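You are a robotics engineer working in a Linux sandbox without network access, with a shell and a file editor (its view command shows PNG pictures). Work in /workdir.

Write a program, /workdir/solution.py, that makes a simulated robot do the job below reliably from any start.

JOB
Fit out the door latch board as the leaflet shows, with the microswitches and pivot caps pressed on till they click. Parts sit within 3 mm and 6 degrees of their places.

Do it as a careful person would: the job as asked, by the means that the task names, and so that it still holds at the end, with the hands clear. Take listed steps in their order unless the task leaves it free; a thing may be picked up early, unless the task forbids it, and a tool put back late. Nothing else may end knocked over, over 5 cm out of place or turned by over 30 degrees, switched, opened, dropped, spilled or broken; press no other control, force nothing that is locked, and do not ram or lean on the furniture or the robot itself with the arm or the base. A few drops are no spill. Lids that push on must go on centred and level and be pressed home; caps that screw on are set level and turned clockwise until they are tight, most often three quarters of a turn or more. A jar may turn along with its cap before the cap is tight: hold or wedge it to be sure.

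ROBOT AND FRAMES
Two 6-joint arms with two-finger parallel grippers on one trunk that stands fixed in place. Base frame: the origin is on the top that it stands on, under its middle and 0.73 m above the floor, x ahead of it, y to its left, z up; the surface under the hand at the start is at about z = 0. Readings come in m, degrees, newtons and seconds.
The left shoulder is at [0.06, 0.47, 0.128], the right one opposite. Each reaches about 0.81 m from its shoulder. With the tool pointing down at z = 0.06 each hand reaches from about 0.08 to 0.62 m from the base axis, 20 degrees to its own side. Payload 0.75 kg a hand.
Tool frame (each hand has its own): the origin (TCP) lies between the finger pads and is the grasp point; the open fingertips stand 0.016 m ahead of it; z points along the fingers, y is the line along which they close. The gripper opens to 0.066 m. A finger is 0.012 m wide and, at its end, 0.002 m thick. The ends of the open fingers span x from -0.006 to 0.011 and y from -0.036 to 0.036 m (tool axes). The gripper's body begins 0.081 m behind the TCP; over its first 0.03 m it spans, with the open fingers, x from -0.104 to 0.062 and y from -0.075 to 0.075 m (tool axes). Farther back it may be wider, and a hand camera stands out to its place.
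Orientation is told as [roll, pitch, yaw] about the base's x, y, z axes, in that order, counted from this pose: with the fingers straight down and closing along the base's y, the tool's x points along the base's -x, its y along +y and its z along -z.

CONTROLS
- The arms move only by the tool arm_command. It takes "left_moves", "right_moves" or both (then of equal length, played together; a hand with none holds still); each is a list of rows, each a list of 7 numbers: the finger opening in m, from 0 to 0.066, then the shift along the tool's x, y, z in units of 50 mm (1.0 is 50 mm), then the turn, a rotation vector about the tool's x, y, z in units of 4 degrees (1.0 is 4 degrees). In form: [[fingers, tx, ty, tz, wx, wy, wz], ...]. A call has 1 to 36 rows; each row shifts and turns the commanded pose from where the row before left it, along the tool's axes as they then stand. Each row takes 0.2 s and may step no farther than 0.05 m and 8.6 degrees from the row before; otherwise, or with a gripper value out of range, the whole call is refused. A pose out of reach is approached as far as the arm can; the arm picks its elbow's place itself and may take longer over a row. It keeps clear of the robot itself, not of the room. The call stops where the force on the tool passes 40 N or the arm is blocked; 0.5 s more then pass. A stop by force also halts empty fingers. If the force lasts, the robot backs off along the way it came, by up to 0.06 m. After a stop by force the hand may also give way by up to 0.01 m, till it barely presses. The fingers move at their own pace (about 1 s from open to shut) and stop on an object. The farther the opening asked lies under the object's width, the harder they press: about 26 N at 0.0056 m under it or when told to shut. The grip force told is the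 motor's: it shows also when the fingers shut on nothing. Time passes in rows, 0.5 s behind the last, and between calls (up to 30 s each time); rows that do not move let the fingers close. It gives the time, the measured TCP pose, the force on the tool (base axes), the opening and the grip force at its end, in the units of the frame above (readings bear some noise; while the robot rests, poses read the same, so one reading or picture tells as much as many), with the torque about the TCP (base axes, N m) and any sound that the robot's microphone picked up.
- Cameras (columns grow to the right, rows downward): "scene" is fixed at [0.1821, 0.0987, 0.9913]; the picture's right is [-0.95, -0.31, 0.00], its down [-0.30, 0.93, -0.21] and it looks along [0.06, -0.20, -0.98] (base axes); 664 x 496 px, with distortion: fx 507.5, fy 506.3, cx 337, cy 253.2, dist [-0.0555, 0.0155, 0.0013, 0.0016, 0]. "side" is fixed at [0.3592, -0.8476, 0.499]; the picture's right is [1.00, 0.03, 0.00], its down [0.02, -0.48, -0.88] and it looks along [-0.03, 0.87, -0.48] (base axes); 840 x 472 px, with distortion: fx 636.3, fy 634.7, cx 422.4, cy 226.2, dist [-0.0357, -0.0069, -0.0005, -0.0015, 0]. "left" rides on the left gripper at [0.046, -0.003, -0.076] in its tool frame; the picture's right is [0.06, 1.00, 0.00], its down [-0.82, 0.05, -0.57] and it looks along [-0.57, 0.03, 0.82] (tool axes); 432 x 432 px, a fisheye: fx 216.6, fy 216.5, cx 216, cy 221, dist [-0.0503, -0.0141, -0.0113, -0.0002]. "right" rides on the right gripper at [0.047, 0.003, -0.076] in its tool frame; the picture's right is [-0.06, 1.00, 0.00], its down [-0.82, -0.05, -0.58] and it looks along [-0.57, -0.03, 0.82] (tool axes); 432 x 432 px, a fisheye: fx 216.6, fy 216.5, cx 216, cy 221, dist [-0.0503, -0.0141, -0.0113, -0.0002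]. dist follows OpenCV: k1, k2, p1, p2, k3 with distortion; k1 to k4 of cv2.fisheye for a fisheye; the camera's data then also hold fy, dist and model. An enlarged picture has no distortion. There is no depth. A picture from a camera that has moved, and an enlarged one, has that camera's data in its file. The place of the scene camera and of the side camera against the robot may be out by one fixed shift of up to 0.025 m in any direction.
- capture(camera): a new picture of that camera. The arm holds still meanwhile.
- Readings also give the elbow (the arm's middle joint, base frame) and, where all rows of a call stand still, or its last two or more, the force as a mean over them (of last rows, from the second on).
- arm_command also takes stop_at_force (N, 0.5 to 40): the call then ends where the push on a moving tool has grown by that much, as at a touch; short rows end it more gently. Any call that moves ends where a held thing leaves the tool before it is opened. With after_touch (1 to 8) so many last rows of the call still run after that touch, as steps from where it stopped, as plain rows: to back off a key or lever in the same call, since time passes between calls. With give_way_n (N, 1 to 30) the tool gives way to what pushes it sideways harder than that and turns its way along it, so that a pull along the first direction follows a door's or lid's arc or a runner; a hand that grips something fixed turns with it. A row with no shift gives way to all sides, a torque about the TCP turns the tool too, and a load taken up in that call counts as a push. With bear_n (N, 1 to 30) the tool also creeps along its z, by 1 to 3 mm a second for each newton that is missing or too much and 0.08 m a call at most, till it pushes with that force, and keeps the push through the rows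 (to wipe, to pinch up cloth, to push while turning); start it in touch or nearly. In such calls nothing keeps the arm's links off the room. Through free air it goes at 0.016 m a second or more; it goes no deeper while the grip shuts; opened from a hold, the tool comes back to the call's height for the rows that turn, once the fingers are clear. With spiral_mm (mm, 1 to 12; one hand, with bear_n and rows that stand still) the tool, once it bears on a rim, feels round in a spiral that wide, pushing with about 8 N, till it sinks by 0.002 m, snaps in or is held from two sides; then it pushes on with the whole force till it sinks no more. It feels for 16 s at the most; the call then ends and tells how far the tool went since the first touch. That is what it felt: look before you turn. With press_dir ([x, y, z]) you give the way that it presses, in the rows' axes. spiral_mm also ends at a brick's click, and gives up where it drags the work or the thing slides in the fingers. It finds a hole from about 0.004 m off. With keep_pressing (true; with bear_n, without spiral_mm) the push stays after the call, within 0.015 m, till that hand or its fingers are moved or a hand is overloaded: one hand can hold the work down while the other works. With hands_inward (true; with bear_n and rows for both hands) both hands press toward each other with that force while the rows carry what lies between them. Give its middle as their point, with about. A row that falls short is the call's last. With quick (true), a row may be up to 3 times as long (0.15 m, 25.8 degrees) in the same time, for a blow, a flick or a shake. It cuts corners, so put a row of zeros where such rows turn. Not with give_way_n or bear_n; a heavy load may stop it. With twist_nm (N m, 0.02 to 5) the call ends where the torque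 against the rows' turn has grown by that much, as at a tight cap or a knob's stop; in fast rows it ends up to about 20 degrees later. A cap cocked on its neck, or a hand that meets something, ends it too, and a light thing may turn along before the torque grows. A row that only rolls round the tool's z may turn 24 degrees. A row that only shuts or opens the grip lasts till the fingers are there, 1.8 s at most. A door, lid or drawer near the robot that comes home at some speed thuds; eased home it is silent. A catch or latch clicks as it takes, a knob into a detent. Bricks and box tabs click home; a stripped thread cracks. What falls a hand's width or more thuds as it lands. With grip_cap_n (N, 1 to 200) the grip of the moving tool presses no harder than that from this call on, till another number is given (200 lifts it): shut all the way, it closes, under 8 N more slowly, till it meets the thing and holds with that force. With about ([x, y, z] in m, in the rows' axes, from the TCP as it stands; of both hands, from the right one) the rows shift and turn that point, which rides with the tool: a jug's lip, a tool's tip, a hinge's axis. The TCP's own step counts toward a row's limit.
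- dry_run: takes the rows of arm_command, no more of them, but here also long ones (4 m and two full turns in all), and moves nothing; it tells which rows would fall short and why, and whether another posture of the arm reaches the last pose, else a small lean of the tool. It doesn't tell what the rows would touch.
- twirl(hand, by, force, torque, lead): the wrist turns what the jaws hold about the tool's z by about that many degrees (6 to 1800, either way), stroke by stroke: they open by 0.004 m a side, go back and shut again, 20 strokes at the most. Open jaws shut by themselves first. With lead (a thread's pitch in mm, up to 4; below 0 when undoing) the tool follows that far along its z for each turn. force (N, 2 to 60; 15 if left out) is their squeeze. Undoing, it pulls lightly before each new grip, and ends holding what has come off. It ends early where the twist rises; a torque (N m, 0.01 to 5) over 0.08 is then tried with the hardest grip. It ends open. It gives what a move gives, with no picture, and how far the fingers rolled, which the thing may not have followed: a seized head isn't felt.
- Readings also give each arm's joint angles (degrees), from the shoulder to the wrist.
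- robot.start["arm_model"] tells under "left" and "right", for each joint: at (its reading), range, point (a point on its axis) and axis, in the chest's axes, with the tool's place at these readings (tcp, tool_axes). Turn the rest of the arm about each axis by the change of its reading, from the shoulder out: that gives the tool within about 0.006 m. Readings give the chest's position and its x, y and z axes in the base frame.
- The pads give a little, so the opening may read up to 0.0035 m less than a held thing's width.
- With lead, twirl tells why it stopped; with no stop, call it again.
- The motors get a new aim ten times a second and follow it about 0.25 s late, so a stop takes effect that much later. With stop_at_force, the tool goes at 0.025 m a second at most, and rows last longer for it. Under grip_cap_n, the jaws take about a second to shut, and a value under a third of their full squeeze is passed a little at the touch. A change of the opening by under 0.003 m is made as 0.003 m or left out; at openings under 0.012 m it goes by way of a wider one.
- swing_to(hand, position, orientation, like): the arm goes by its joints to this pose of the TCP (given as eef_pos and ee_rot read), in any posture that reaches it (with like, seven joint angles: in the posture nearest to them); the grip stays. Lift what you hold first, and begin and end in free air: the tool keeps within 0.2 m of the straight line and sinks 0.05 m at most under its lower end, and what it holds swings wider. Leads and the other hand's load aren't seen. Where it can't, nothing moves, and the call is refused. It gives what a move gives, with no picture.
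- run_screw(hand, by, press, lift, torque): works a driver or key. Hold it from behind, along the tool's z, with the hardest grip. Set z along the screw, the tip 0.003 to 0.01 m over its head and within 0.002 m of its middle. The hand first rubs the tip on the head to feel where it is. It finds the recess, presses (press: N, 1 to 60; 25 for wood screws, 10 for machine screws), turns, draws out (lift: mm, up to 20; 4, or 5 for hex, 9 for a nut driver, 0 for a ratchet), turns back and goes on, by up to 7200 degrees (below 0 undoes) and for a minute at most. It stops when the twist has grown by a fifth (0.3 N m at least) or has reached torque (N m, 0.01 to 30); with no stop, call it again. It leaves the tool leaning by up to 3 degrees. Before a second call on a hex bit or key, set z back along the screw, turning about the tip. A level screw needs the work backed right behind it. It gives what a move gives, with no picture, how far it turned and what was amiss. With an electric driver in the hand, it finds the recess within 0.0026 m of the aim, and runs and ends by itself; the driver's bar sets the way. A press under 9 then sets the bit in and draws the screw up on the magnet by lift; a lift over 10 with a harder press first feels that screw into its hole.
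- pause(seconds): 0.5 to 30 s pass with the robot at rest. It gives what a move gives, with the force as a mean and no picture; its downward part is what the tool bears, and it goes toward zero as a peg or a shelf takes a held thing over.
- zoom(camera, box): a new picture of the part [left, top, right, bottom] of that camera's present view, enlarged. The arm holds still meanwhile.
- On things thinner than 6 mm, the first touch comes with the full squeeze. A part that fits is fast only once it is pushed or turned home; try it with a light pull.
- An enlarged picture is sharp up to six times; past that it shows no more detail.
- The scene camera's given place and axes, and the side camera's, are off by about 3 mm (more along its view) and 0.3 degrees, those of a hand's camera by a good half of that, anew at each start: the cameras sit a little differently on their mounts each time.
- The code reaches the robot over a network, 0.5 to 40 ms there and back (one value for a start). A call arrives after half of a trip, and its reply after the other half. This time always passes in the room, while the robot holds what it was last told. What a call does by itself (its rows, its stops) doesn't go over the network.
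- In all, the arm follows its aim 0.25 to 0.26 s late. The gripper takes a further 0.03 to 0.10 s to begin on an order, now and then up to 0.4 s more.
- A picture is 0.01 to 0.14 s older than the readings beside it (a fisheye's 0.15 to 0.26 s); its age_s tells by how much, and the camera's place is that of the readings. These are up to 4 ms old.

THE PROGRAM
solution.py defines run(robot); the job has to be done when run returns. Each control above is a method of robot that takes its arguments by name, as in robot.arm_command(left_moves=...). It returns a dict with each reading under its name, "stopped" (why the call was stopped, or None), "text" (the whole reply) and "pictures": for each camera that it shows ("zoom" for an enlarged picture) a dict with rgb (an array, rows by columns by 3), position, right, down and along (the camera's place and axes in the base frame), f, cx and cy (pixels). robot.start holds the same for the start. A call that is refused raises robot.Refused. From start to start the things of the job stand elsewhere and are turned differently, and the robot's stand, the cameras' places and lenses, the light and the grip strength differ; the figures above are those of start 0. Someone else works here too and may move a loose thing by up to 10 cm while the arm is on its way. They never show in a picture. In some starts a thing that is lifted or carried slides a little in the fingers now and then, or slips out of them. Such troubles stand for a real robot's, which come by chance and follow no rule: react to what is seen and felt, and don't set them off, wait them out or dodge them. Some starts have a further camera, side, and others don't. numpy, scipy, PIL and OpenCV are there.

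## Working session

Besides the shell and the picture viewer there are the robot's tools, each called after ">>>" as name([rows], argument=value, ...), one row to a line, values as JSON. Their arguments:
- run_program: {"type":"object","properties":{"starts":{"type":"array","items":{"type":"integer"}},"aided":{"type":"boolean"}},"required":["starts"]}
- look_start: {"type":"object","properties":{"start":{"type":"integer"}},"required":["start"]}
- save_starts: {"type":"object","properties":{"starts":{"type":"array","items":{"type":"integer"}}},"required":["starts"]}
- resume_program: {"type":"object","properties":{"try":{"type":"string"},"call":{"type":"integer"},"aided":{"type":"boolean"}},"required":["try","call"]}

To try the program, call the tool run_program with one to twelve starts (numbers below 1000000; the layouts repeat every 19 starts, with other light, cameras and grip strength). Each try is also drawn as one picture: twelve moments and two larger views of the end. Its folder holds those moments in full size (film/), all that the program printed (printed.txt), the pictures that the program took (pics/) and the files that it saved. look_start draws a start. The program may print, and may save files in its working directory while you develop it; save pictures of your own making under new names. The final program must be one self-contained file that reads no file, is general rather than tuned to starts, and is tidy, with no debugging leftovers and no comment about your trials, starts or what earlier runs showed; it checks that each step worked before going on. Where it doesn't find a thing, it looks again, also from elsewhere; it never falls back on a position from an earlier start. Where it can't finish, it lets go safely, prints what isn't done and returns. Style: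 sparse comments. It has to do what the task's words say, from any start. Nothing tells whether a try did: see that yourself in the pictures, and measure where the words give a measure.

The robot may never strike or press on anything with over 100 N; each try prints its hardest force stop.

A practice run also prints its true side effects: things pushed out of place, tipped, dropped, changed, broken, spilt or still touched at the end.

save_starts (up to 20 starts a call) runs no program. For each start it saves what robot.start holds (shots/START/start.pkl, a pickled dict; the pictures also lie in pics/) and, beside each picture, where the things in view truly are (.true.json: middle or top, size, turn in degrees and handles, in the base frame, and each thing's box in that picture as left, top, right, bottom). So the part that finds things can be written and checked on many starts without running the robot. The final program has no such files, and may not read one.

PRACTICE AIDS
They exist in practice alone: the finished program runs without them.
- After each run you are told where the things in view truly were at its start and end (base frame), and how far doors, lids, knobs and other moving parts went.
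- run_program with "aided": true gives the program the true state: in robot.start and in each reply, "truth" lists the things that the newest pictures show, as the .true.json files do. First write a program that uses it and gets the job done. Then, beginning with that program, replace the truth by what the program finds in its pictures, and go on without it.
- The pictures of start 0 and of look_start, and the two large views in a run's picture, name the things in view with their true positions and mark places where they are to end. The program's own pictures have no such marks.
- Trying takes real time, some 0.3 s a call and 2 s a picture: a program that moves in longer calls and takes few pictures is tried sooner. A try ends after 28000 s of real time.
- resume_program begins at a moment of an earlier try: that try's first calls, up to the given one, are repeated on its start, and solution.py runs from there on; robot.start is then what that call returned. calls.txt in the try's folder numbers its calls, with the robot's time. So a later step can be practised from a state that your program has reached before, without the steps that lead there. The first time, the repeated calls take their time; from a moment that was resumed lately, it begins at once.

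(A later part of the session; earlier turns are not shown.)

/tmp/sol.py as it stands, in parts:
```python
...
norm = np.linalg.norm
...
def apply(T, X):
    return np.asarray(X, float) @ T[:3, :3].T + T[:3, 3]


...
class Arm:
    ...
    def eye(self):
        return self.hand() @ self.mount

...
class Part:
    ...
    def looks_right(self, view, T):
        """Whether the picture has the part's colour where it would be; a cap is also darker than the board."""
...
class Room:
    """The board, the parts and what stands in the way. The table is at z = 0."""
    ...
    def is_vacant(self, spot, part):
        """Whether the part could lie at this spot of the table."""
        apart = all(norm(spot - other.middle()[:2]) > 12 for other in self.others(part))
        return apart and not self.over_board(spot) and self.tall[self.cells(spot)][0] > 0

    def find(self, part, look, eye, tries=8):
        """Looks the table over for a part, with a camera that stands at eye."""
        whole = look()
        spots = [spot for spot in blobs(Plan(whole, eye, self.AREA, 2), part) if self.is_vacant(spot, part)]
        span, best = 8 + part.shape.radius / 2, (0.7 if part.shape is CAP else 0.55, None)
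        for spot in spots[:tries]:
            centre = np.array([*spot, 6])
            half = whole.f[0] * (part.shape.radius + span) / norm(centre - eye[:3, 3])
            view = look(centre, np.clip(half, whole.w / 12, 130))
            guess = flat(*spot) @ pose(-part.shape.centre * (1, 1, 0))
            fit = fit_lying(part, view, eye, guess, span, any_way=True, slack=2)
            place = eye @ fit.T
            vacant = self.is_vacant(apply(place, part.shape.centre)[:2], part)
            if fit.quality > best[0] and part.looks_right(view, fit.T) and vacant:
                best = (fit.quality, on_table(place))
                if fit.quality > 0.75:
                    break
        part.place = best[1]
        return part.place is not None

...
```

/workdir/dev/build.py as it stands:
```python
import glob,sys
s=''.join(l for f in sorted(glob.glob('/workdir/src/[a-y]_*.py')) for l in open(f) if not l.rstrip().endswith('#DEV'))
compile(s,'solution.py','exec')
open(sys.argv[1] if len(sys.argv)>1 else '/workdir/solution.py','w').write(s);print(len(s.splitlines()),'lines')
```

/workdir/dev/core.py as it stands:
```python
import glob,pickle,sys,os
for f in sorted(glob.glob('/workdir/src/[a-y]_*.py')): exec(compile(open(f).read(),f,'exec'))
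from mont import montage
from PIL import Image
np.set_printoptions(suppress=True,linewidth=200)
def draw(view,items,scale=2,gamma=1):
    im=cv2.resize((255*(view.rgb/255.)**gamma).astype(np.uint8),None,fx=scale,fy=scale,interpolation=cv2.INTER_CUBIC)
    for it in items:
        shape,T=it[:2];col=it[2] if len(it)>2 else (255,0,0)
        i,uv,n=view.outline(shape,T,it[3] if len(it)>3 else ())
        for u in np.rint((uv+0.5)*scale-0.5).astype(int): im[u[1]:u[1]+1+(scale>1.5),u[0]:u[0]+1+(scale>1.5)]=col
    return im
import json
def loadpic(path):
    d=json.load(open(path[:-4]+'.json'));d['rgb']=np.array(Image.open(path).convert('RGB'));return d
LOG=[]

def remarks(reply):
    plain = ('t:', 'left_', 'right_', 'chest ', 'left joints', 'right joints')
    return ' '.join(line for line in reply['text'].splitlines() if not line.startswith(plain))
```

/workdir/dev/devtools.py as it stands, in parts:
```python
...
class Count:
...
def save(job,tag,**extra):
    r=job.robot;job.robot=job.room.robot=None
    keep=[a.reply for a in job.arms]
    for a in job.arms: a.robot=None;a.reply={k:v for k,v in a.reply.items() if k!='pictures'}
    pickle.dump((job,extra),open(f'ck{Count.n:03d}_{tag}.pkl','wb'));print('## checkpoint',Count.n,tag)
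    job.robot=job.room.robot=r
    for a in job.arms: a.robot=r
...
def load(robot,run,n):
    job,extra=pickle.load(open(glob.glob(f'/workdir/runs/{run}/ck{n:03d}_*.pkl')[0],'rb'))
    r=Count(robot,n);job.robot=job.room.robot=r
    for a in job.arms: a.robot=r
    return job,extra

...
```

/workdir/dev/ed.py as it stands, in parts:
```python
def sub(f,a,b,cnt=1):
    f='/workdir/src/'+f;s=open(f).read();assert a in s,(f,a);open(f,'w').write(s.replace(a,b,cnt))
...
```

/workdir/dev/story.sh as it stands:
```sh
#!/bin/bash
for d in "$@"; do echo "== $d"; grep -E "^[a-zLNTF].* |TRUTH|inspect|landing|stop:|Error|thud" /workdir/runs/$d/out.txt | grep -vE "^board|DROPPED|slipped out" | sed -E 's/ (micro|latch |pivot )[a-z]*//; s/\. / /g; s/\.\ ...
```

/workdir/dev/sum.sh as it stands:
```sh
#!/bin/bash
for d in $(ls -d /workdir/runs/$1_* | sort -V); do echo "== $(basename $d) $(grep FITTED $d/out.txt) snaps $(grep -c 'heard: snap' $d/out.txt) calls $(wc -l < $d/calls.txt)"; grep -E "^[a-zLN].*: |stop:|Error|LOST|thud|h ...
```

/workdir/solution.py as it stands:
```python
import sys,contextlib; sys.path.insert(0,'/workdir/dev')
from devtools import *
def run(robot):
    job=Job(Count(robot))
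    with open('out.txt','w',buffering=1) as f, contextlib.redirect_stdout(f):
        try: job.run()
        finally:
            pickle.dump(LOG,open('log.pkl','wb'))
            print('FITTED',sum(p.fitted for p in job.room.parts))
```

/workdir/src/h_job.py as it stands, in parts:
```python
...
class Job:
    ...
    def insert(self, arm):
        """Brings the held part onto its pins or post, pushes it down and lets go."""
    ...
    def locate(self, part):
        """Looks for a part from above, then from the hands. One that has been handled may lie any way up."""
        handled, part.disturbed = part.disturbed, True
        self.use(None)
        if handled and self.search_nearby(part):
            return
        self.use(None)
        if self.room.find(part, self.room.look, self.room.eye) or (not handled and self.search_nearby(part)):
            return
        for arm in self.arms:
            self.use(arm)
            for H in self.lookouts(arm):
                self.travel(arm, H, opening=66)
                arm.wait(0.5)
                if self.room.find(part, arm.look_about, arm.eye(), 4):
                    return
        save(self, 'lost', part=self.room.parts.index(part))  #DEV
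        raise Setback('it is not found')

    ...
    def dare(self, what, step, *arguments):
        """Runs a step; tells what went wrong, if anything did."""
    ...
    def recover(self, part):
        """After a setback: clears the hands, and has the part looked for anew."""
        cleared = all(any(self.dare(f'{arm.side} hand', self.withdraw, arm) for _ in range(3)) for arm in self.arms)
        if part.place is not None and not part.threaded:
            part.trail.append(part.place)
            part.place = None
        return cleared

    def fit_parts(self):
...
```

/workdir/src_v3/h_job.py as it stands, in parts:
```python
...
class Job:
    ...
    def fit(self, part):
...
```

>>> run_program(starts=[6001,5051,5028,6008], aided=true)

```text
start 6001: the program ran to its end; ended at 768 s after 649 calls; force stops 0; side effects: none; picture: runs/040_start6001/film.png
truly, at the start (base frame, m): orange latch lever middle [0.109, -0.326, 0.007], turned 110.0 degrees; yellow latch lever middle [0.263, 0.136, 0.007], turned 89.0 degrees; grey microswitch middle [0.214, -0.026, 0.006], turned 13.0 degrees; red microswitch middle [0.451, -0.404, 0.006], turned 100.0 degrees; blue microswitch middle [0.379, 0.144, 0.006], turned 126.0 degrees; pivot cap middle [0.222, -0.068, 0.006], turned 166.0 degrees; pivot cap middle [0.319, -0.374, 0.006], turned -142.0 degrees; fan wheel middle [0.374, 0.281, 0.024], turned -90.0 degrees; leaflet middle [0.592, -0.126, 0.133], turned -76.0 degrees; terminal cover middle [0.259, 0.29, 0.007], turned -90.0 degrees; diode carton middle [0.639, -0.44, 0.025], turned -99.0 degrees; coupler carton middle [0.629, -0.57, 0.03], turned -87.0 degrees; orange thrust collar middle [0.259, 0.345, 0.004], turned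 -90.0 degrees; blue spacer middle [0.259, 0.39, 0.01], turned -90.0 degrees; thumb nut middle [0.389, 0.38, 0.01], turned -90.0 degrees
truly, at the end (base frame, m): orange latch lever middle [0.351, -0.016, 0.023], turned -90.0 degrees; yellow latch lever middle [0.351, -0.139, 0.023], turned -90.0 degrees; grey microswitch middle [0.378, -0.007, 0.025], turned -90.0 degrees; red microswitch middle [0.36, -0.094, 0.025], turned -90.0 degrees; blue microswitch middle [0.379, -0.169, 0.025], turned -90.0 degrees; pivot cap middle [0.345, -0.04, 0.037], turned 79.0 degrees; pivot cap middle [0.345, -0.132, 0.037], turned 122.0 degrees; blue spacer middle [0.259, 0.435, 0.01], turned -90.0 degrees; blue spacer middle [0.259, 0.39, 0.01], turned -90.0 degrees; orange thrust collar middle [0.259, 0.345, 0.004], turned -90.0 degrees; gold bearing strap middle [0.324, 0.41, 0.006], turned -95.0 degrees; terminal cover middle [0.259, 0.29, 0.007], turned -90.0 degrees; fan bracket middle [0.354, 0.56, 0.049], turned -90.0 degrees; thumb nut middle [0.389, 0.435, 0.01], turned -90.0 degrees; thumb nut middle [0.389, 0.38, 0.01], turned -90.0 degrees; fan wheel middle [0.374, 0.281, 0.024], turned -90.0 degrees

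start 5051: the program ran to its end; ended at 611 s after 536 calls; force stops 0; side effects: none; picture: runs/040_start5051/film.png
truly, at the start (base frame, m): orange latch lever middle [0.109, -0.326, 0.007], turned 110.0 degrees; yellow latch lever middle [0.263, 0.136, 0.007], turned 89.0 degrees; grey microswitch middle [0.214, -0.026, 0.006], turned 13.0 degrees; red microswitch middle [0.451, -0.404, 0.006], turned 100.0 degrees; blue microswitch middle [0.379, 0.144, 0.006], turned 126.0 degrees; pivot cap middle [0.222, -0.068, 0.006], turned 166.0 degrees; pivot cap middle [0.319, -0.374, 0.006], turned -142.0 degrees; leaflet middle [0.592, -0.126, 0.133], turned -76.0 degrees; fan wheel middle [0.374, 0.281, 0.024], turned -90.0 degrees; terminal cover middle [0.259, 0.29, 0.007], turned -90.0 degrees; orange thrust collar middle [0.259, 0.345, 0.004], turned -90.0 degrees; blue spacer middle [0.259, 0.39, 0.01], turned -90.0 degrees; thumb nut middle [0.389, 0.38, 0.01], turned -90.0 degrees
truly, at the end (base frame, m): orange latch lever middle [0.351, -0.017, 0.023], turned -90.0 degrees; yellow latch lever middle [0.351, -0.14, 0.023], turned -90.0 degrees; grey microswitch middle [0.378, -0.007, 0.025], turned -90.0 degrees; red microswitch middle [0.36, -0.093, 0.025], turned -90.0 degrees; blue microswitch middle [0.379, -0.169, 0.025], turned -90.0 degrees; pivot cap middle [0.345, -0.04, 0.037], turned 73.0 degrees; pivot cap middle [0.345, -0.132, 0.037], turned 134.0 degrees; blue spacer middle [0.259, 0.435, 0.01], turned -90.0 degrees; blue spacer middle [0.259, 0.39, 0.01], turned -90.0 degrees; orange thrust collar middle [0.259, 0.345, 0.004], turned -90.0 degrees; gold bearing strap middle [0.324, 0.41, 0.006], turned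 -95.0 degrees; terminal cover middle [0.259, 0.29, 0.007], turned -90.0 degrees; fan bracket middle [0.354, 0.56, 0.049], turned -90.0 degrees; thumb nut middle [0.389, 0.435, 0.01], turned -90.0 degrees; thumb nut middle [0.389, 0.38, 0.01], turned -90.0 degrees; fan wheel middle [0.374, 0.281, 0.024], turned -90.0 degrees

start 5028: the program ran to its end; ended at 526 s after 488 calls; force stops 0; side effects: none; picture: runs/040_start5028/film.png
truly, at the start (base frame, m): orange latch lever middle [0.141, -0.077, 0.007], turned -157.0 degrees; yellow latch lever middle [0.444, 0.067, 0.007], turned 59.0 degrees; grey microswitch middle [0.152, 0.263, 0.006], turned -98.0 degrees; red microswitch middle [0.38, 0.001, 0.006], turned 3.0 degrees; blue microswitch middle [0.42, -0.063, 0.006], turned 36.0 degrees; pivot cap middle [0.206, 0.087, 0.006], turned 99.0 degrees; pivot cap middle [0.47, -0.157, 0.006], turned 165.0 degrees; fan wheel middle [0.324, 0.381, 0.024], turned -90.0 degrees; leaflet middle [0.61, 0.024, 0.133], turned -91.0 degrees; terminal cover middle [0.209, 0.39, 0.007], turned -90.0 degrees; orange thrust collar middle [0.209, 0.445, 0.004], turned -90.0 degrees; thumb nut middle [0.339, 0.48, 0.01], turned -90.0 degrees; fuse carton middle [0.589, 0.34, 0.018], turned -84.0 degrees; diode carton middle [0.589, -0.34, 0.025], turned -99.0 degrees; blue spacer middle [0.209, 0.49, 0.01], turned -90.0 degrees; gold bearing strap middle [0.274, 0.51, 0.006], turned -95.0 degrees
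truly, at the end (base frame, m): orange latch lever middle [0.301, 0.084, 0.023], turned -90.0 degrees; yellow latch lever middle [0.301, -0.039, 0.023], turned -90.0 degrees; grey microswitch middle [0.328, 0.093, 0.025], turned -90.0 degrees; red microswitch middle [0.31, 0.007, 0.025], turned -90.0 degrees; blue microswitch middle [0.329, -0.069, 0.025], turned -90.0 degrees; pivot cap middle [0.295, 0.06, 0.037], turned 10.0 degrees; pivot cap middle [0.295, -0.032, 0.037], turned 77.0 degrees; blue spacer middle [0.209, 0.535, 0.01], turned -90.0 degrees; blue spacer middle [0.209, 0.49, 0.01], turned -90.0 degrees; gold bearing strap middle [0.274, 0.51, 0.006], turned -95.0 degrees; orange thrust collar middle [0.209, 0.445, 0.004], turned -90.0 degrees; thumb nut middle [0.339, 0.535, 0.01], turned -90.0 degrees; terminal cover middle [0.209, 0.39, 0.007], turned -90.0 degrees; fan bracket middle [0.304, 0.66, 0.049], turned -90.0 degrees; fan wheel middle [0.324, 0.381, 0.024], turned -90.0 degrees; stator middle [0.308, 0.819, 0.015], turned -94.0 degrees

start 6008: the program ran to its end; ended at 583 s after 544 calls; force stops 0; side effects: none; picture: runs/040_start6008/film.png
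truly, at the start (base frame, m): orange latch lever middle [0.417, 0.011, 0.007], turned 106.0 degrees; yellow latch lever middle [0.213, -0.042, 0.007], turned -89.0 degrees; grey microswitch middle [0.1, 0.017, 0.006], turned 83.0 degrees; red microswitch middle [0.28, -0.281, 0.006], turned 173.0 degrees; blue microswitch middle [0.406, 0.091, 0.006], turned 47.0 degrees; pivot cap middle [0.402, -0.195, 0.006], turned -173.0 degrees; pivot cap middle [0.263, -0.399, 0.006], turned 152.0 degrees; diode carton middle [0.589, -0.39, 0.025], turned -99.0 degrees; coupler carton middle [0.579, -0.52, 0.03], turned -87.0 degrees; foot carton middle [0.689, -0.38, 0.025], turned -86.0 degrees; leaflet middle [0.624, -0.034, 0.133], turned -88.0 degrees; fan wheel middle [0.324, 0.331, 0.024], turned -90.0 degrees; grommet carton middle [0.679, -0.5, 0.02], turned -100.0 degrees; terminal cover middle [0.209, 0.34, 0.007], turned -90.0 degrees; fuse carton middle [0.589, 0.29, 0.018], turned -84.0 degrees; orange thrust collar middle [0.209, 0.395, 0.004], turned -90.0 degrees
truly, at the end (base frame, m): orange latch lever middle [0.301, 0.034, 0.023], turned -90.0 degrees; yellow latch lever middle [0.302, -0.089, 0.023], turned -90.0 degrees; grey microswitch middle [0.328, 0.043, 0.025], turned -90.0 degrees; red microswitch middle [0.31, -0.043, 0.025], turned -90.0 degrees; blue microswitch middle [0.329, -0.119, 0.025], turned -90.0 degrees; pivot cap middle [0.295, 0.01, 0.037], turned 99.0 degrees; pivot cap middle [0.295, -0.082, 0.037], turned 57.0 degrees; blue spacer middle [0.209, 0.44, 0.01], turned -90.0 degrees; blue spacer middle [0.209, 0.485, 0.01], turned -90.0 degrees; orange thrust collar middle [0.209, 0.395, 0.004], turned -90.0 degrees; gold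 bearing strap middle [0.274, 0.46, 0.006], turned -95.0 degrees; terminal cover middle [0.209, 0.34, 0.007], turned -90.0 degrees; thumb nut middle [0.339, 0.43, 0.01], turned -90.0 degrees; thumb nut middle [0.339, 0.485, 0.01], turned -90.0 degrees; fan wheel middle [0.324, 0.331, 0.024], turned -90.0 degrees; fan bracket middle [0.304, 0.61, 0.049], turned -90.0 degrees
```

```bash
cd /workdir; dev/sum.sh 040; for d in runs/040_*; do echo $d; grep -E "^swivel|^board|find .*(0\.[6-9]|1\.0).* True" $d/out.txt | cut -c1-70 | head -14 | awk '{printf "%s | ", $0}' | sed 's/ \+/ /g; s/microswitch//g; s/ find//g'; echo; grep -E "lying" $d/out.txt | awk '{printf "%s ", $2}'; echo; done; python - <<'EOF'
from PIL import Image
import glob
ims=[]
for s in ('6001','5051'):
    f=sorted(glob.glob(f'runs/040_start{s}/pics/*_scene.png'))[1];ims.append(Image.open(f).convert('RGB'))
W=Image.new('RGB',(1328,496))
for k,im in enumerate(ims): W.paste(im,(k*664,0))
W.save('v/sw.png')
EOF
```

```text
== 040_start5028 FITTED 7 snaps 5 calls 488
== 040_start5051 FITTED 7 snaps 5 calls 536
== 040_start6001 FITTED 7 snaps 5 calls 649
      1 orange latch lever: it is not where it was
== 040_start6008 FITTED 7 snaps 5 calls 544
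runs/040_start5028
swivel -45 | swivel 0 | board 0.87 [322.6 16.5 -6.2 -0.6 0.1 -89.8] | grey  [164. 262.] 0.94 True [2. 0.] | red  [394. -12.] 0.88 True [ 0. 10.] | blue  [430. -74.] 0.93 True [5. 8.] | orange latch lever [170. -72.] 0.88 True [-16. -11.] | yellow latch lever [466. 70.] 0.88 True [-7. -8.] | first pivot cap [220. 84.] 0.92 True [-1. -1.] | second pivot cap [ 486. -164.] 0.94 True [-0. -1.] | 
0.96 0.92 0.89 0.87 0.93 0.93 0.87 0.86 0.85 0.9 0.85 0.78 0.84 0.74 
runs/040_start5051
swivel 0 | swivel -90 | board 0.75 [368.6 -93.5 6.4 0.5 -0.3 -90.1] | grey  [216. -34.] 0.88 True [ 7. -6.] | red  [ 466. -418.] 0.94 True [-6. -1.] | blue  [392. 130.] 0.97 True [-4. 2.] | orange latch lever [ 118. -322.] 0.86 True [ -1. -16.] | yellow latch lever [274. 136.] 0.82 True [ -2. -11.] | first pivot cap [232. -82.] 0.86 True [-1. 2.] | second pivot cap [ 328. -392.] 0.97 True [0. 5.] | 
0.89 0.84 0.94 0.88 0.94 0.89 0.9 0.91 0.86 0.85 0.85 0.86 0.79 0.8 0.81 0.78 0.75 0.8 
runs/040_start6001
swivel 0 | swivel -105 | board 0.87 [362. -98.4 9.5 -0.4 0.2 -89.7] | grey  [212. -42.] 0.96 True [ 5. -3.] | red  [ 462. -420.] 0.93 True [-6. -0.] | blue  [384. 122.] 0.98 True [-3. 5.] | yellow latch lever [268. 128.] 0.78 True [ -2. -10.] | first pivot cap [226. -88.] 0.95 True [0. 2.] | second pivot cap [ 324. -396.] 0.94 True [1. 5.] | orange latch lever [ 114. -332.] 0.9 True [ -3. -14.] | orange latch lever [ 86. -286.] 0.91 True [ -4. -15.] | 
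0.86 0.85 0.9 0.91 0.94 0.83 0.92 0.92 0.88 0.0 0.88 0.83 0.81 0.87 0.83 0.87 0.86 0.83 0.73 0.82 
runs/040_start6008
swivel 0 | swivel 0 | board 0.79 [301. -41.2 0.6 0. 0.3 -89.8] | grey  [90. 2.] 0.94 True [2. 3.] | red  [ 276. -290.] 0.85 True [-3. -3.] | blue  [396. 78.] 0.97 True [2. 2.] | orange latch lever [416. -14.] 0.79 True [-7. 15.] | yellow latch lever [202. -64.] 0.64 True [ 3. 11.] | first pivot cap [ 392. -208.] 0.95 True [3. 1.] | second pivot cap [ 256. -410.] 0.73 True [ 1. -1.] | 
0.79 0.86 0.9 0.89 0.94 0.92 0.94 0.95 0.93 0.92 0.85 0.86 0.85 0.86 0.8 0.71 0.82 0.79 
```

View /workdir/v/sw.png

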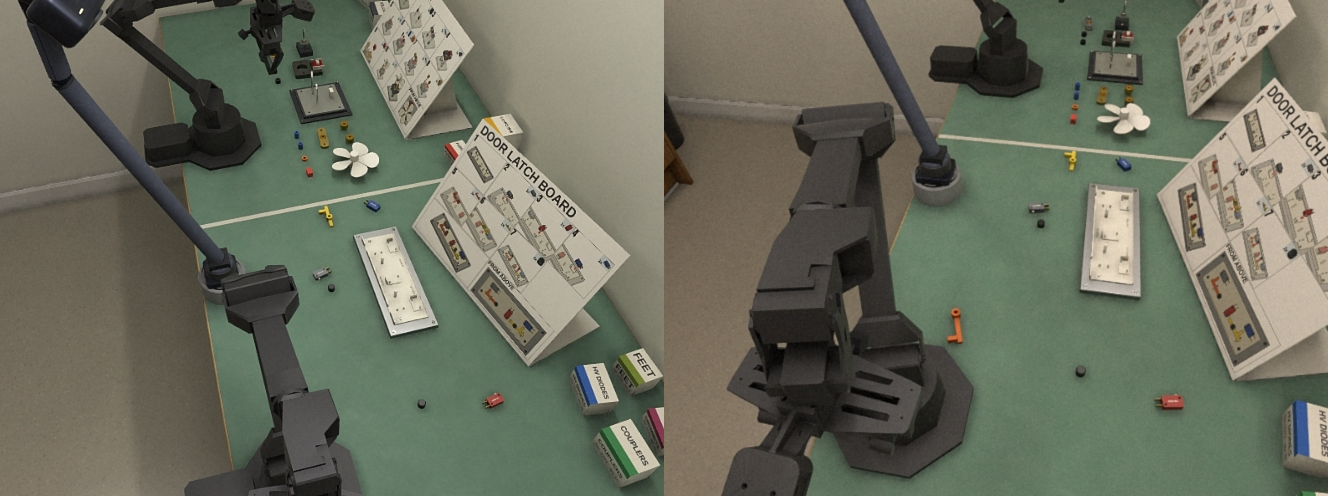

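```bash
cd /workdir && cat > dev/rough.py <<'EOF'
import sys,contextlib; sys.path.insert(0,'/workdir/dev')
from devtools import *
Room.best_swivel=lambda self,arm:0
fb=Room.find_board
Room.find_board=lambda self,look,eye,*a: None if eye is self.eye else fb(self,look,eye,*a)
def run(robot):
    job=Job(Count(robot))
    with open('out.txt','w',buffering=1) as f, contextlib.redirect_stdout(f):
        try: job.run()
        finally: print('FITTED',sum(p.fitted for p in job.room.parts))
EOF
cp dev/rough.py solution.py
```

```text
(no output)
```

>>> run_program(starts=[6001,6005], aided=true)

```text
start 6001: the program ran to its end; ended at 1667 s after 1292 calls; force stops 0; side effects: none; picture: runs/041_start6001/film.png
truly, at the start (base frame, m): orange latch lever middle [0.109, -0.326, 0.007], turned 110.0 degrees; yellow latch lever middle [0.263, 0.136, 0.007], turned 89.0 degrees; grey microswitch middle [0.214, -0.026, 0.006], turned 13.0 degrees; red microswitch middle [0.451, -0.404, 0.006], turned 100.0 degrees; blue microswitch middle [0.379, 0.144, 0.006], turned 126.0 degrees; pivot cap middle [0.222, -0.068, 0.006], turned 166.0 degrees; pivot cap middle [0.319, -0.374, 0.006], turned -142.0 degrees; fan wheel middle [0.374, 0.281, 0.024], turned -90.0 degrees; leaflet middle [0.592, -0.126, 0.133], turned -76.0 degrees; terminal cover middle [0.259, 0.29, 0.007], turned -90.0 degrees; diode carton middle [0.639, -0.44, 0.025], turned -99.0 degrees; coupler carton middle [0.629, -0.57, 0.03], turned -87.0 degrees; orange thrust collar middle [0.259, 0.345, 0.004], turned -90.0 degrees; blue spacer middle [0.259, 0.39, 0.01], turned -90.0 degrees; thumb nut middle [0.389, 0.38, 0.01], turned -90.0 degrees
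truly, at the end (base frame, m): orange latch lever middle [0.352, -0.016, 0.023], turned -90.0 degrees; yellow latch lever middle [0.352, -0.139, 0.023], turned -90.0 degrees; grey microswitch middle [0.378, -0.007, 0.025], turned -90.0 degrees; red microswitch middle [0.36, -0.094, 0.025], turned -90.0 degrees; blue microswitch middle [0.379, -0.169, 0.025], turned -90.0 degrees; pivot cap middle [0.345, -0.04, 0.037], turned 76.0 degrees; pivot cap middle [0.319, -0.374, 0.006], turned -142.0 degrees; blue spacer middle [0.259, 0.435, 0.01], turned -90.0 degrees; blue spacer middle [0.259, 0.39, 0.01], turned -90.0 degrees; orange thrust collar middle [0.259, 0.345, 0.004], turned -90.0 degrees; gold bearing strap middle [0.324, 0.41, 0.006], turned -95.0 degrees; terminal cover middle [0.259, 0.29, 0.007], turned -90.0 degrees; thumb nut middle [0.389, 0.435, 0.01], turned -90.0 degrees; thumb nut middle [0.389, 0.38, 0.01], turned -90.0 degrees; fan bracket middle [0.354, 0.56, 0.049], turned -90.0 degrees; fan wheel middle [0.374, 0.281, 0.024], turned -90.0 degrees

start 6005: the program ran to its end; ended at 710 s after 674 calls; force stops 0; side effects: none; picture: runs/041_start6005/film.png
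truly, at the start (base frame, m): orange latch lever middle [0.446, -0.112, 0.007], turned 119.0 degrees; yellow latch lever middle [0.454, 0.213, 0.007], turned -106.0 degrees; grey microswitch middle [0.236, 0.159, 0.006], turned 168.0 degrees; red microswitch middle [0.173, 0.127, 0.006], turned -53.0 degrees; blue microswitch middle [0.262, 0.016, 0.006], turned 145.0 degrees; pivot cap middle [0.38, -0.236, 0.006], turned 130.0 degrees; pivot cap middle [0.384, -0.166, 0.006], turned -96.0 degrees; leaflet middle [0.653, 0.125, 0.133], turned -89.0 degrees; fan wheel middle [0.374, 0.431, 0.024], turned -90.0 degrees; terminal cover middle [0.259, 0.44, 0.007], turned -90.0 degrees; diode carton middle [0.639, -0.29, 0.025], turned -99.0 degrees; orange thrust collar middle [0.259, 0.495, 0.004], turned -90.0 degrees
truly, at the end (base frame, m): orange latch lever middle [0.351, 0.133, 0.023], turned -90.0 degrees; yellow latch lever middle [0.352, 0.011, 0.023], turned -90.0 degrees; grey microswitch middle [0.378, 0.143, 0.025], turned -90.0 degrees; red microswitch middle [0.36, 0.057, 0.025], turned -90.0 degrees; blue microswitch middle [0.379, -0.019, 0.025], turned -90.0 degrees; pivot cap middle [0.345, 0.11, 0.037], turned 32.0 degrees; pivot cap middle [0.345, 0.018, 0.037], turned 163.0 degrees; terminal cover middle [0.259, 0.44, 0.007], turned -90.0 degrees; orange thrust collar middle [0.259, 0.495, 0.004], turned -90.0 degrees; blue spacer middle [0.259, 0.54, 0.01], turned -90.0 degrees; fan wheel middle [0.374, 0.431, 0.024], turned -90.0 degrees; blue spacer middle [0.259, 0.585, 0.01], turned -90.0 degrees; gold bearing strap middle [0.324, 0.56, 0.006], turned -95.0 degrees; thumb nut middle [0.389, 0.53, 0.01], turned -90.0 degrees; thumb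 nut middle [0.389, 0.585, 0.01], turned -90.0 degrees; new mica cover middle [0.389, -0.685, 0.006], turned -86.0 degrees
```

```bash
cd /workdir; grep -E "^[a-zLNF]|lying|inspect|find .*True" runs/041_start6001/out.txt | sed -E 's/ (micro|latch |pivot )[a-z]*//; s/ +/ /g; s/ pinch.*//' | cut -c1-90 | head -90; grep -E "^board|^[a-z].*: " runs/041_start6005/out.txt;  grep lying runs/041_start6005/out.txt | head -6
```

```text
swivel 0
swivel 0
board 0.78 [342. -82.6 -3.3 -1.8 0.4 -90.5]
 find grey [214. -34.] 0.96 True [ 4. -5.]
 find red [ 466. -416.] 0.93 True [-7. -2.]
 find blue [388. 130.] 0.98 True [-4. 3.]
 find orange [ 124. -352.] 0.78 True [-9. 12.]
 find yellow [270. 136.] 0.78 True [ -3. -10.]
 find first [228. -82.] 0.95 True [-0. 3.]
 find second [ 326. -392.] 0.95 True [1. 5.]
grey [ -43. -124. 6.] tilt 0 right direct 0.0 lean 0 aside 0
 lying 0.0 [ -5.5 10.7 -0.1 0. -0. 177.3]
 lying 0.98 [-20.7 11.8 1.4 0. -0. -0.8]
grey [ -54. -145. 7.] tilt 0 right direct 0.0 lean 0 aside 0
 lying 0.87 [-0.4 0.3 0.4 -0. -0. -0. ]
 lying 0.86 [ 0.2 -0.2 -0.2 0. -0. 0.1]
grey: it slipped out of the fingers
 inspect [373. -27.] 0.87 395 tilt 166 [-57. 8. 26.] True
 inspect [350. -26.] 0.81 385 tilt 166 [-57. 8. 26.] True
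grey [-57. 8. 26.] tilt 166 right relay 42.1 lean 6 aside 4
 lying 0.88 [ 0.2 -0.1 0.2 -0.4 1.1 0.2]
 lying 0.87 [0.1 0.2 0.1 0. 0.7 0. ]
grey: the fingers missed it
 inspect [377. -27.] 0.65 342 tilt 115 [-36. 40. 25.] True
 inspect [382. -47.] 0.73 340 tilt 83 [-49. 43. 35.] True
 inspect [350. -26.] 0.92 445 tilt 164 [-58. 12. 26.] True
grey [-58. 12. 26.] tilt 164 right relay 25.6 lean 24 aside 0
 lying 0.85 [-0.4 -0.1 0. 0.5 -0.1 -0.2]
 lying 0.73 [-0. 0.2 -0.1 0.1 -0.1 0. ]
grey [-143. -103. 20.] tilt 90 left relay 2.0 lean 32 aside 0
 lying 0.83 [-6.3 -2.3 1.9 -1.8 4.5 -0.4]
 lying 0.84 [-0.6 -0.5 -0.4 -0.8 2. -0.1]
grey [ -81. -182. 6.] tilt 0 right direct 0.0 lean 0 aside 0
 lying 0.89 [ 3.9 2. 1.9 -0. -0. -0.9]
 lying 0.87 [-0.1 -0.2 -0.4 0. -0. 0. ]
red [334. 119. 5.] tilt 0 right direct 0.0 lean 0 aside 0
 lying 0.33 [-23. 12. 0.8 0. -0. 179.4]
 lying 0.55 [-33.8 10.2 1.1 0. 0. -1.2]
red: it is not where it was
 find red [ 466. -416.] 0.93 True [-7. -2.]
red [334. 119. 5.] tilt 0 right direct 0.0 lean 0 aside 0
 lying 0.3 [-22.9 11.8 0.5 0. -0. 179.4]
 lying 0.58 [-33.6 10.1 0.8 0. 0. -1.3]
red: it is not where it was
 inspect [ 459. -418.] 0.74 330 tilt 15 [324. 92. 5.] True
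 inspect [ 431. -408.] 0.94 437 tilt 1 [323. 91. 7.] True
red [323. 91. 6.] tilt 0 right direct 0.0 lean 0 aside 0
 lying 0.92 [-0. 0.2 0.9 0. -0. -0. ]
 lying 0.9 [-0.3 0.1 0. 0. -0. 0. ]
blue [-216. 40. 6.] tilt 0 left relay 4.0 lean 0 aside 0
 lying 0.0 [-4.3 -4.3 0.1 -0. -0. 5.4]
 lying 0.89 [-21.8 8.9 1.1 -0. 0. -0.9]
blue [-225. 18. 7.] tilt 0 left relay 4.0 lean 0 aside 0
 lying 0.94 [-0.4 0.3 -0.1 -0. -0. -0.2]
 lying 0.86 [-0.1 -0.1 -0.1 -0. -0. 0.1]
blue [ -81. -183. 5.] tilt 0 right direct 0.0 lean 0 aside 0
 lying 0.96 [0.2 0.3 1.6 0. 0. 0.1]
 lying 0.92 [ 0. 0.1 -0.5 0. -0. 0. ]
blue: it slipped out of the fingers
 inspect [393. -15.] 0.0 0 tilt 34 [-10. 44. 149.] False
 inspect [ 364. -169.] 0.92 420 tilt 155 [83. 4. 25.] True
blue [83. 4. 25.] tilt 155 right relay 26.5 lean 22 aside 0
 lying 0.93 [-0.5 0.4 -0.2 0.4 -0. -0.2]
 lying 0.92 [-0.4 -1.1 -0.7 -0.2 0.2 0.1]
blue [-143. -103. 20.] tilt 90 left relay 2.0 lean 32 aside 0
 lying 0.4 [-7.4 -3.4 1.2 -2.3 4.7 0.2]
blue: it is not where it was
 inspect [272. 51.] 0.88 414 tilt 174 [-152. -88. 6.] True
blue [-152. -88. 6.] tilt 174 left relay 22.7 lean 25 aside 0
 lying 0.92 [-0.5 -0.2 0.8 -3.3 0.2 0.3]
 lying 0.92 [-1.4 1.5 -1.3 -2.5 -1.5 0.1]
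blue [-123. -104. 20.] tilt 90 left relay 2.0 lean 32 aside 0
 lying 0.92 [-3.4 -0.6 1.2 -1.1 2.2 1.5]
 lying 0.9 [-0.5 -0.1 -0.4 -0.9 1.9 0.2]
blue [ -82. -183. 6.] tilt 0 right direct 0.0 lean 0 aside 0
 lying 0.92 [ 2.7 1.3 1.5 0. -0. -0.4]
 lying 0.93 [ 0.1 -0.5 -0.6 0. -0. 0.1]
orange [ 260. -225. 7.] tilt 0 right direct 1.2 lean 0 aside 0
 lying 0.3 [ -5.8 -40.1 -0.3 0. 0. 179.1]
 lying 0.46 [-25.7 17.1 -0.2 -0. 0. -1.4]
orange: it is not where it was
 find orange [ 124. -352.] 0.8 True [-9. 12.]
orange [ 260. -225. 7.] tilt 0 right direct 1.1 lean 0 aside 0
 lying 0.31 [ -8.5 -32.4 -0.5 0. 0. 179. ]
 lying 0.85 [-24.1 13.3 -0.1 -0. 0. -1.8]
orange [ 247. -250. 7.] tilt 0 right direct 0.0 lean 0 aside 0
 lying 0.87 [ 0.1 0.2 -0.3 0. -0. 1.1]
 lying 0.85 [-0. -0.2 -0.1 0. -0. -0.1]
yellow [-208. -77. 7.] tilt 0 left relay 4.0 lean 0 aside 0
 lying 0.5 [-21.7 8.9 -0. 0. -0. 179.1]
board 0.75 [373.9  89.8   0.2   4.1  -0.5 -89.1]
blue microswitch: it is not where it was
orange latch lever: it is not where it was
   lying 0.0 [ -12.6   11.5    0.1   -0.    -0.  -174.1]
   lying 0.8 [ 2.9 27.4  0.8  0.   0.   1. ]
   lying 0.92 [ 0.2  0.   0.7 -0.   0.   0.2]
   lying 0.92 [ 0.1 -0.1 -0.6  0.   0.  -0.1]
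   lying 0.3 [  8.4  21.2   0.6  -0.   -0.  177.8]
   lying 0.84 [ 4.1 27.2  0.6  0.  -0.   1.2]
```

```bash
cd /workdir && grep -B6 "slipped out" runs/041_start6001/out.txt | cut -c1-230; grep -E "^[a-zLNF]|lying|inspect|find .*True" runs/041_start6001/out.txt | sed -E 's/ (micro|latch |pivot )[a-z]*//; s/ +/ /g; s/ pinch.*//' | cut -c1-90 | sed -n '/^second \[/,$p' | head -32
```

```text
   lying 0.87 [-0.4  0.3  0.4 -0.  -0.  -0. ]
   lying 0.86 [ 0.2 -0.2 -0.2  0.  -0.   0.1]
   at grip [-0.2  0.6  0.2  0.1 -0.1  0.2] [0.4 1.9 1.1]
   gap 16.8 
   held 0.86 [-0.1 -0.1 -0.3  0.2 -0.3  0.1] gap 16.8
   stop: stopped in row 17 (right hand): the held thing left the tool; the commanded pose is now the measured one | stopped in row 17 (right hand): the held thing left the tool; the commanded pose is now the measured one 122.6
grey microswitch: it slipped out of the fingers
--
   lying 0.96 [0.2 0.3 1.6 0.  0.  0.1]
   lying 0.92 [ 0.   0.1 -0.5  0.  -0.   0. ]
   at grip [-1.6  0.7  0.2  0.2  0.3  0.3] [-0.3 -2.7  1.8]
   gap 16.8 
   held 0.93 [-0.3 -0.1  0.1 -0.  -0.   0.1] gap 16.8
   stop: stopped in row 3 (right hand): the held thing left the tool; the commanded pose is now the measured one | stopped in row 3 (right hand): the held thing left the tool; the commanded pose is now the measured one 600.3
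blue microswitch: it slipped out of the fingers
second [305. -13. 6.] tilt 0 right direct 0.0 lean 0 aside 0
 lying 0.0 [15. 13. 0. -0. -0. 1.3]
 lying 0.23 [-31.3 12.4 0.1 -0. -0. 1.7]
second: it is not where it was
 find second [ 326. -392.] 0.79 True [1. 5.]
second [305. -13. 6.] tilt 0 right direct 0.0 lean 0 aside 0
 lying 0.0 [14.9 13.8 0. 0. 0. 1.4]
 lying 0.21 [-31.8 12.4 0.1 -0. 0. 1.6]
second: it is not where it was
 inspect [ 327. -387.] 0.0 0 tilt 34 [277. -63. 154.] False
 inspect [ 327. -387.] 0.0 0 tilt 34 [350. -47. 155.] False
 find second [ 326. -392.] 0.8 True [1. 5.]
second [305. -12. 6.] tilt 0 right direct 0.0 lean 0 aside 0
 lying 0.0 [-12.3 14.1 0. 0. -0. 1.5]
 lying 0.12 [-33.4 13.5 -0. -0. -0. 1.6]
second: it is not where it was
 inspect [ 327. -387.] 0.0 0 tilt 36 [334. 29. 154.] False
 inspect [ 327. -387.] 0.19 249 tilt 117 [298. -34. 2.] False
 find second [ 326. -392.] 0.73 True [1. 5.]
 find second [ 230. -276.] 0.23 True [ 1. 14.]
 find second [ 268. -374.] 0.27 True [ 7. -0.]
 find second [ 266. -354.] 0.3 True [ 4. -1.]
 find second [ 50. -374.] 0.29 True [10. -7.]
 find second [ 484. -272.] 0.27 True [-1. 5.]
 find second [20. 86.] 0.34 True [-3. -5.]
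 find second [424. 476.] 0.39 True [-3. 2.]
second [305. -13. 6.] tilt 0 right direct 0.0 lean 0 aside 0
 lying 0.0 [ 9.7 -13.5 0. 0. 0. -1.1]
 lying 0.16 [-33. 13.4 -0.1 0. -0. 1.6]
second: it is not where it was
 inspect [ 327. -387.] 0.12 187 tilt 64 [297. -33. 3.] True
 inspect [ 327. -387.] 0.0 0 tilt 36 [334. 29. 153.] False
```

```bash
cd /workdir/dev && python - <<'EOF'
from ed import *
sub('g_room.py','''    def find(self, part, look, eye, tries=8):
        """Looks the table over for a part, with a camera that stands at eye."""
''','''    def find(self, part, look, eye, tries=8, patience=2):
        """Looks the table over for a part, with a camera at eye. A place that has failed too often is passed over."""
''')
sub('g_room.py','''            vacant = self.is_vacant(apply(place, part.shape.centre)[:2], part)
            if fit.quality > best[0] and part.looks_right(view, fit.T) and vacant:
''','''            middle = apply(place, part.shape.centre)[:2]
            failures = sum(norm(apply(old, part.shape.centre)[:2] - middle) < 8 for old in part.trail)
            likely = failures < patience and self.is_vacant(middle, part) and part.looks_right(view, fit.T)
            if likely and fit.quality > best[0]:
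''')
sub('h_job.py','arm.look_about, arm.eye(), 4):','arm.look_about, arm.eye(), tries=4, patience=4):')
EOF
cd .. && python dev/build.py /tmp/sol.py && python dev/lint.py /tmp/sol.py; grep -n "checkpoint\|^second" runs/041_start6001/out.txt | grep -A3 -m1 "second" | cut -c1-80
cat > dev/res.py <<'EOF'
import sys,contextlib; sys.path.insert(0,'/workdir/dev')
from devtools import *
RUN,N='041_start6001',0
def run(robot):
    job,_=load(robot,RUN,N)
    with open('out.txt','w',buffering=1) as f, contextlib.redirect_stdout(f):
        try:
            job.recover(next(p for p in job.room.parts if not p.fitted));job.fit_parts()
            for arm in job.arms: job.dare('hand',job.stand_down,arm)
        finally: print('FITTED',sum(p.fitted for p in job.room.parts))
EOF
```

```text
1737 lines
262:second pivot cap [305. -13.   6.] tilt 0 right direct 0.0 lean 0 aside 0 pin
265:second pivot cap: it is not where it was
266:## checkpoint 949 setback
268:second pivot cap [305. -13.   6.] tilt 0 right direct 0.0 lean 0 aside 0 pin
```

```bash
cd /workdir && sed -i "s/6001',0/6001',949/" dev/res.py && cp dev/res.py solution.py
```

```text
(no output)
```

>>> resume_program(try="041_start6001", call=949, aided=true)

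```text
start 6001: the program ran to its end; ended at 1327 s after 131 calls; force stops 0; side effects: none; picture: runs/042_start6001/film.png
truly, at the start (base frame, m): orange latch lever middle [0.109, -0.326, 0.007], turned 110.0 degrees; yellow latch lever middle [0.263, 0.136, 0.007], turned 89.0 degrees; grey microswitch middle [0.214, -0.026, 0.006], turned 13.0 degrees; red microswitch middle [0.451, -0.404, 0.006], turned 100.0 degrees; blue microswitch middle [0.379, 0.144, 0.006], turned 126.0 degrees; pivot cap middle [0.222, -0.068, 0.006], turned 166.0 degrees; pivot cap middle [0.319, -0.374, 0.006], turned -142.0 degrees; fan wheel middle [0.374, 0.281, 0.024], turned -90.0 degrees; leaflet middle [0.592, -0.126, 0.133], turned -76.0 degrees; terminal cover middle [0.259, 0.29, 0.007], turned -90.0 degrees; diode carton middle [0.639, -0.44, 0.025], turned -99.0 degrees; coupler carton middle [0.629, -0.57, 0.03], turned -87.0 degrees; orange thrust collar middle [0.259, 0.345, 0.004], turned -90.0 degrees; blue spacer middle [0.259, 0.39, 0.01], turned -90.0 degrees; thumb nut middle [0.389, 0.38, 0.01], turned -90.0 degrees
truly, at the end (base frame, m): orange latch lever middle [0.352, -0.016, 0.023], turned -90.0 degrees; yellow latch lever middle [0.352, -0.139, 0.023], turned -90.0 degrees; grey microswitch middle [0.378, -0.007, 0.025], turned -90.0 degrees; red microswitch middle [0.36, -0.094, 0.025], turned -90.0 degrees; blue microswitch middle [0.379, -0.169, 0.025], turned -90.0 degrees; pivot cap middle [0.345, -0.04, 0.037], turned 76.0 degrees; pivot cap middle [0.345, -0.132, 0.037], turned -55.0 degrees; blue spacer middle [0.259, 0.435, 0.01], turned -90.0 degrees; blue spacer middle [0.259, 0.39, 0.01], turned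 -90.0 degrees; orange thrust collar middle [0.259, 0.345, 0.004], turned -90.0 degrees; gold bearing strap middle [0.324, 0.41, 0.006], turned -95.0 degrees; terminal cover middle [0.259, 0.29, 0.007], turned -90.0 degrees; thumb nut middle [0.389, 0.435, 0.01], turned -90.0 degrees; thumb nut middle [0.389, 0.38, 0.01], turned -90.0 degrees; fan bracket middle [0.354, 0.56, 0.049], turned -90.0 degrees; fan wheel middle [0.374, 0.281, 0.024], turned -90.0 degrees
```

```bash
cd /workdir && dev/story.sh 042_start6001 | cut -c1-100; rm -rf src_v5; cp -r src src_v5; python dev/build.py && python dev/lint.py solution.py; cp solution.py dev/good_043.py
```

```text
== 042_start6001
 inspect [ 327 -387] 0.0 0 tilt 35 [277 -62 155] False
second [297 -40 6] tilt 0 right direct 0.0 lean 0 aside 0 pinch (0, 0, 4.5) 15 29
FITTED 7
1737 lines
```

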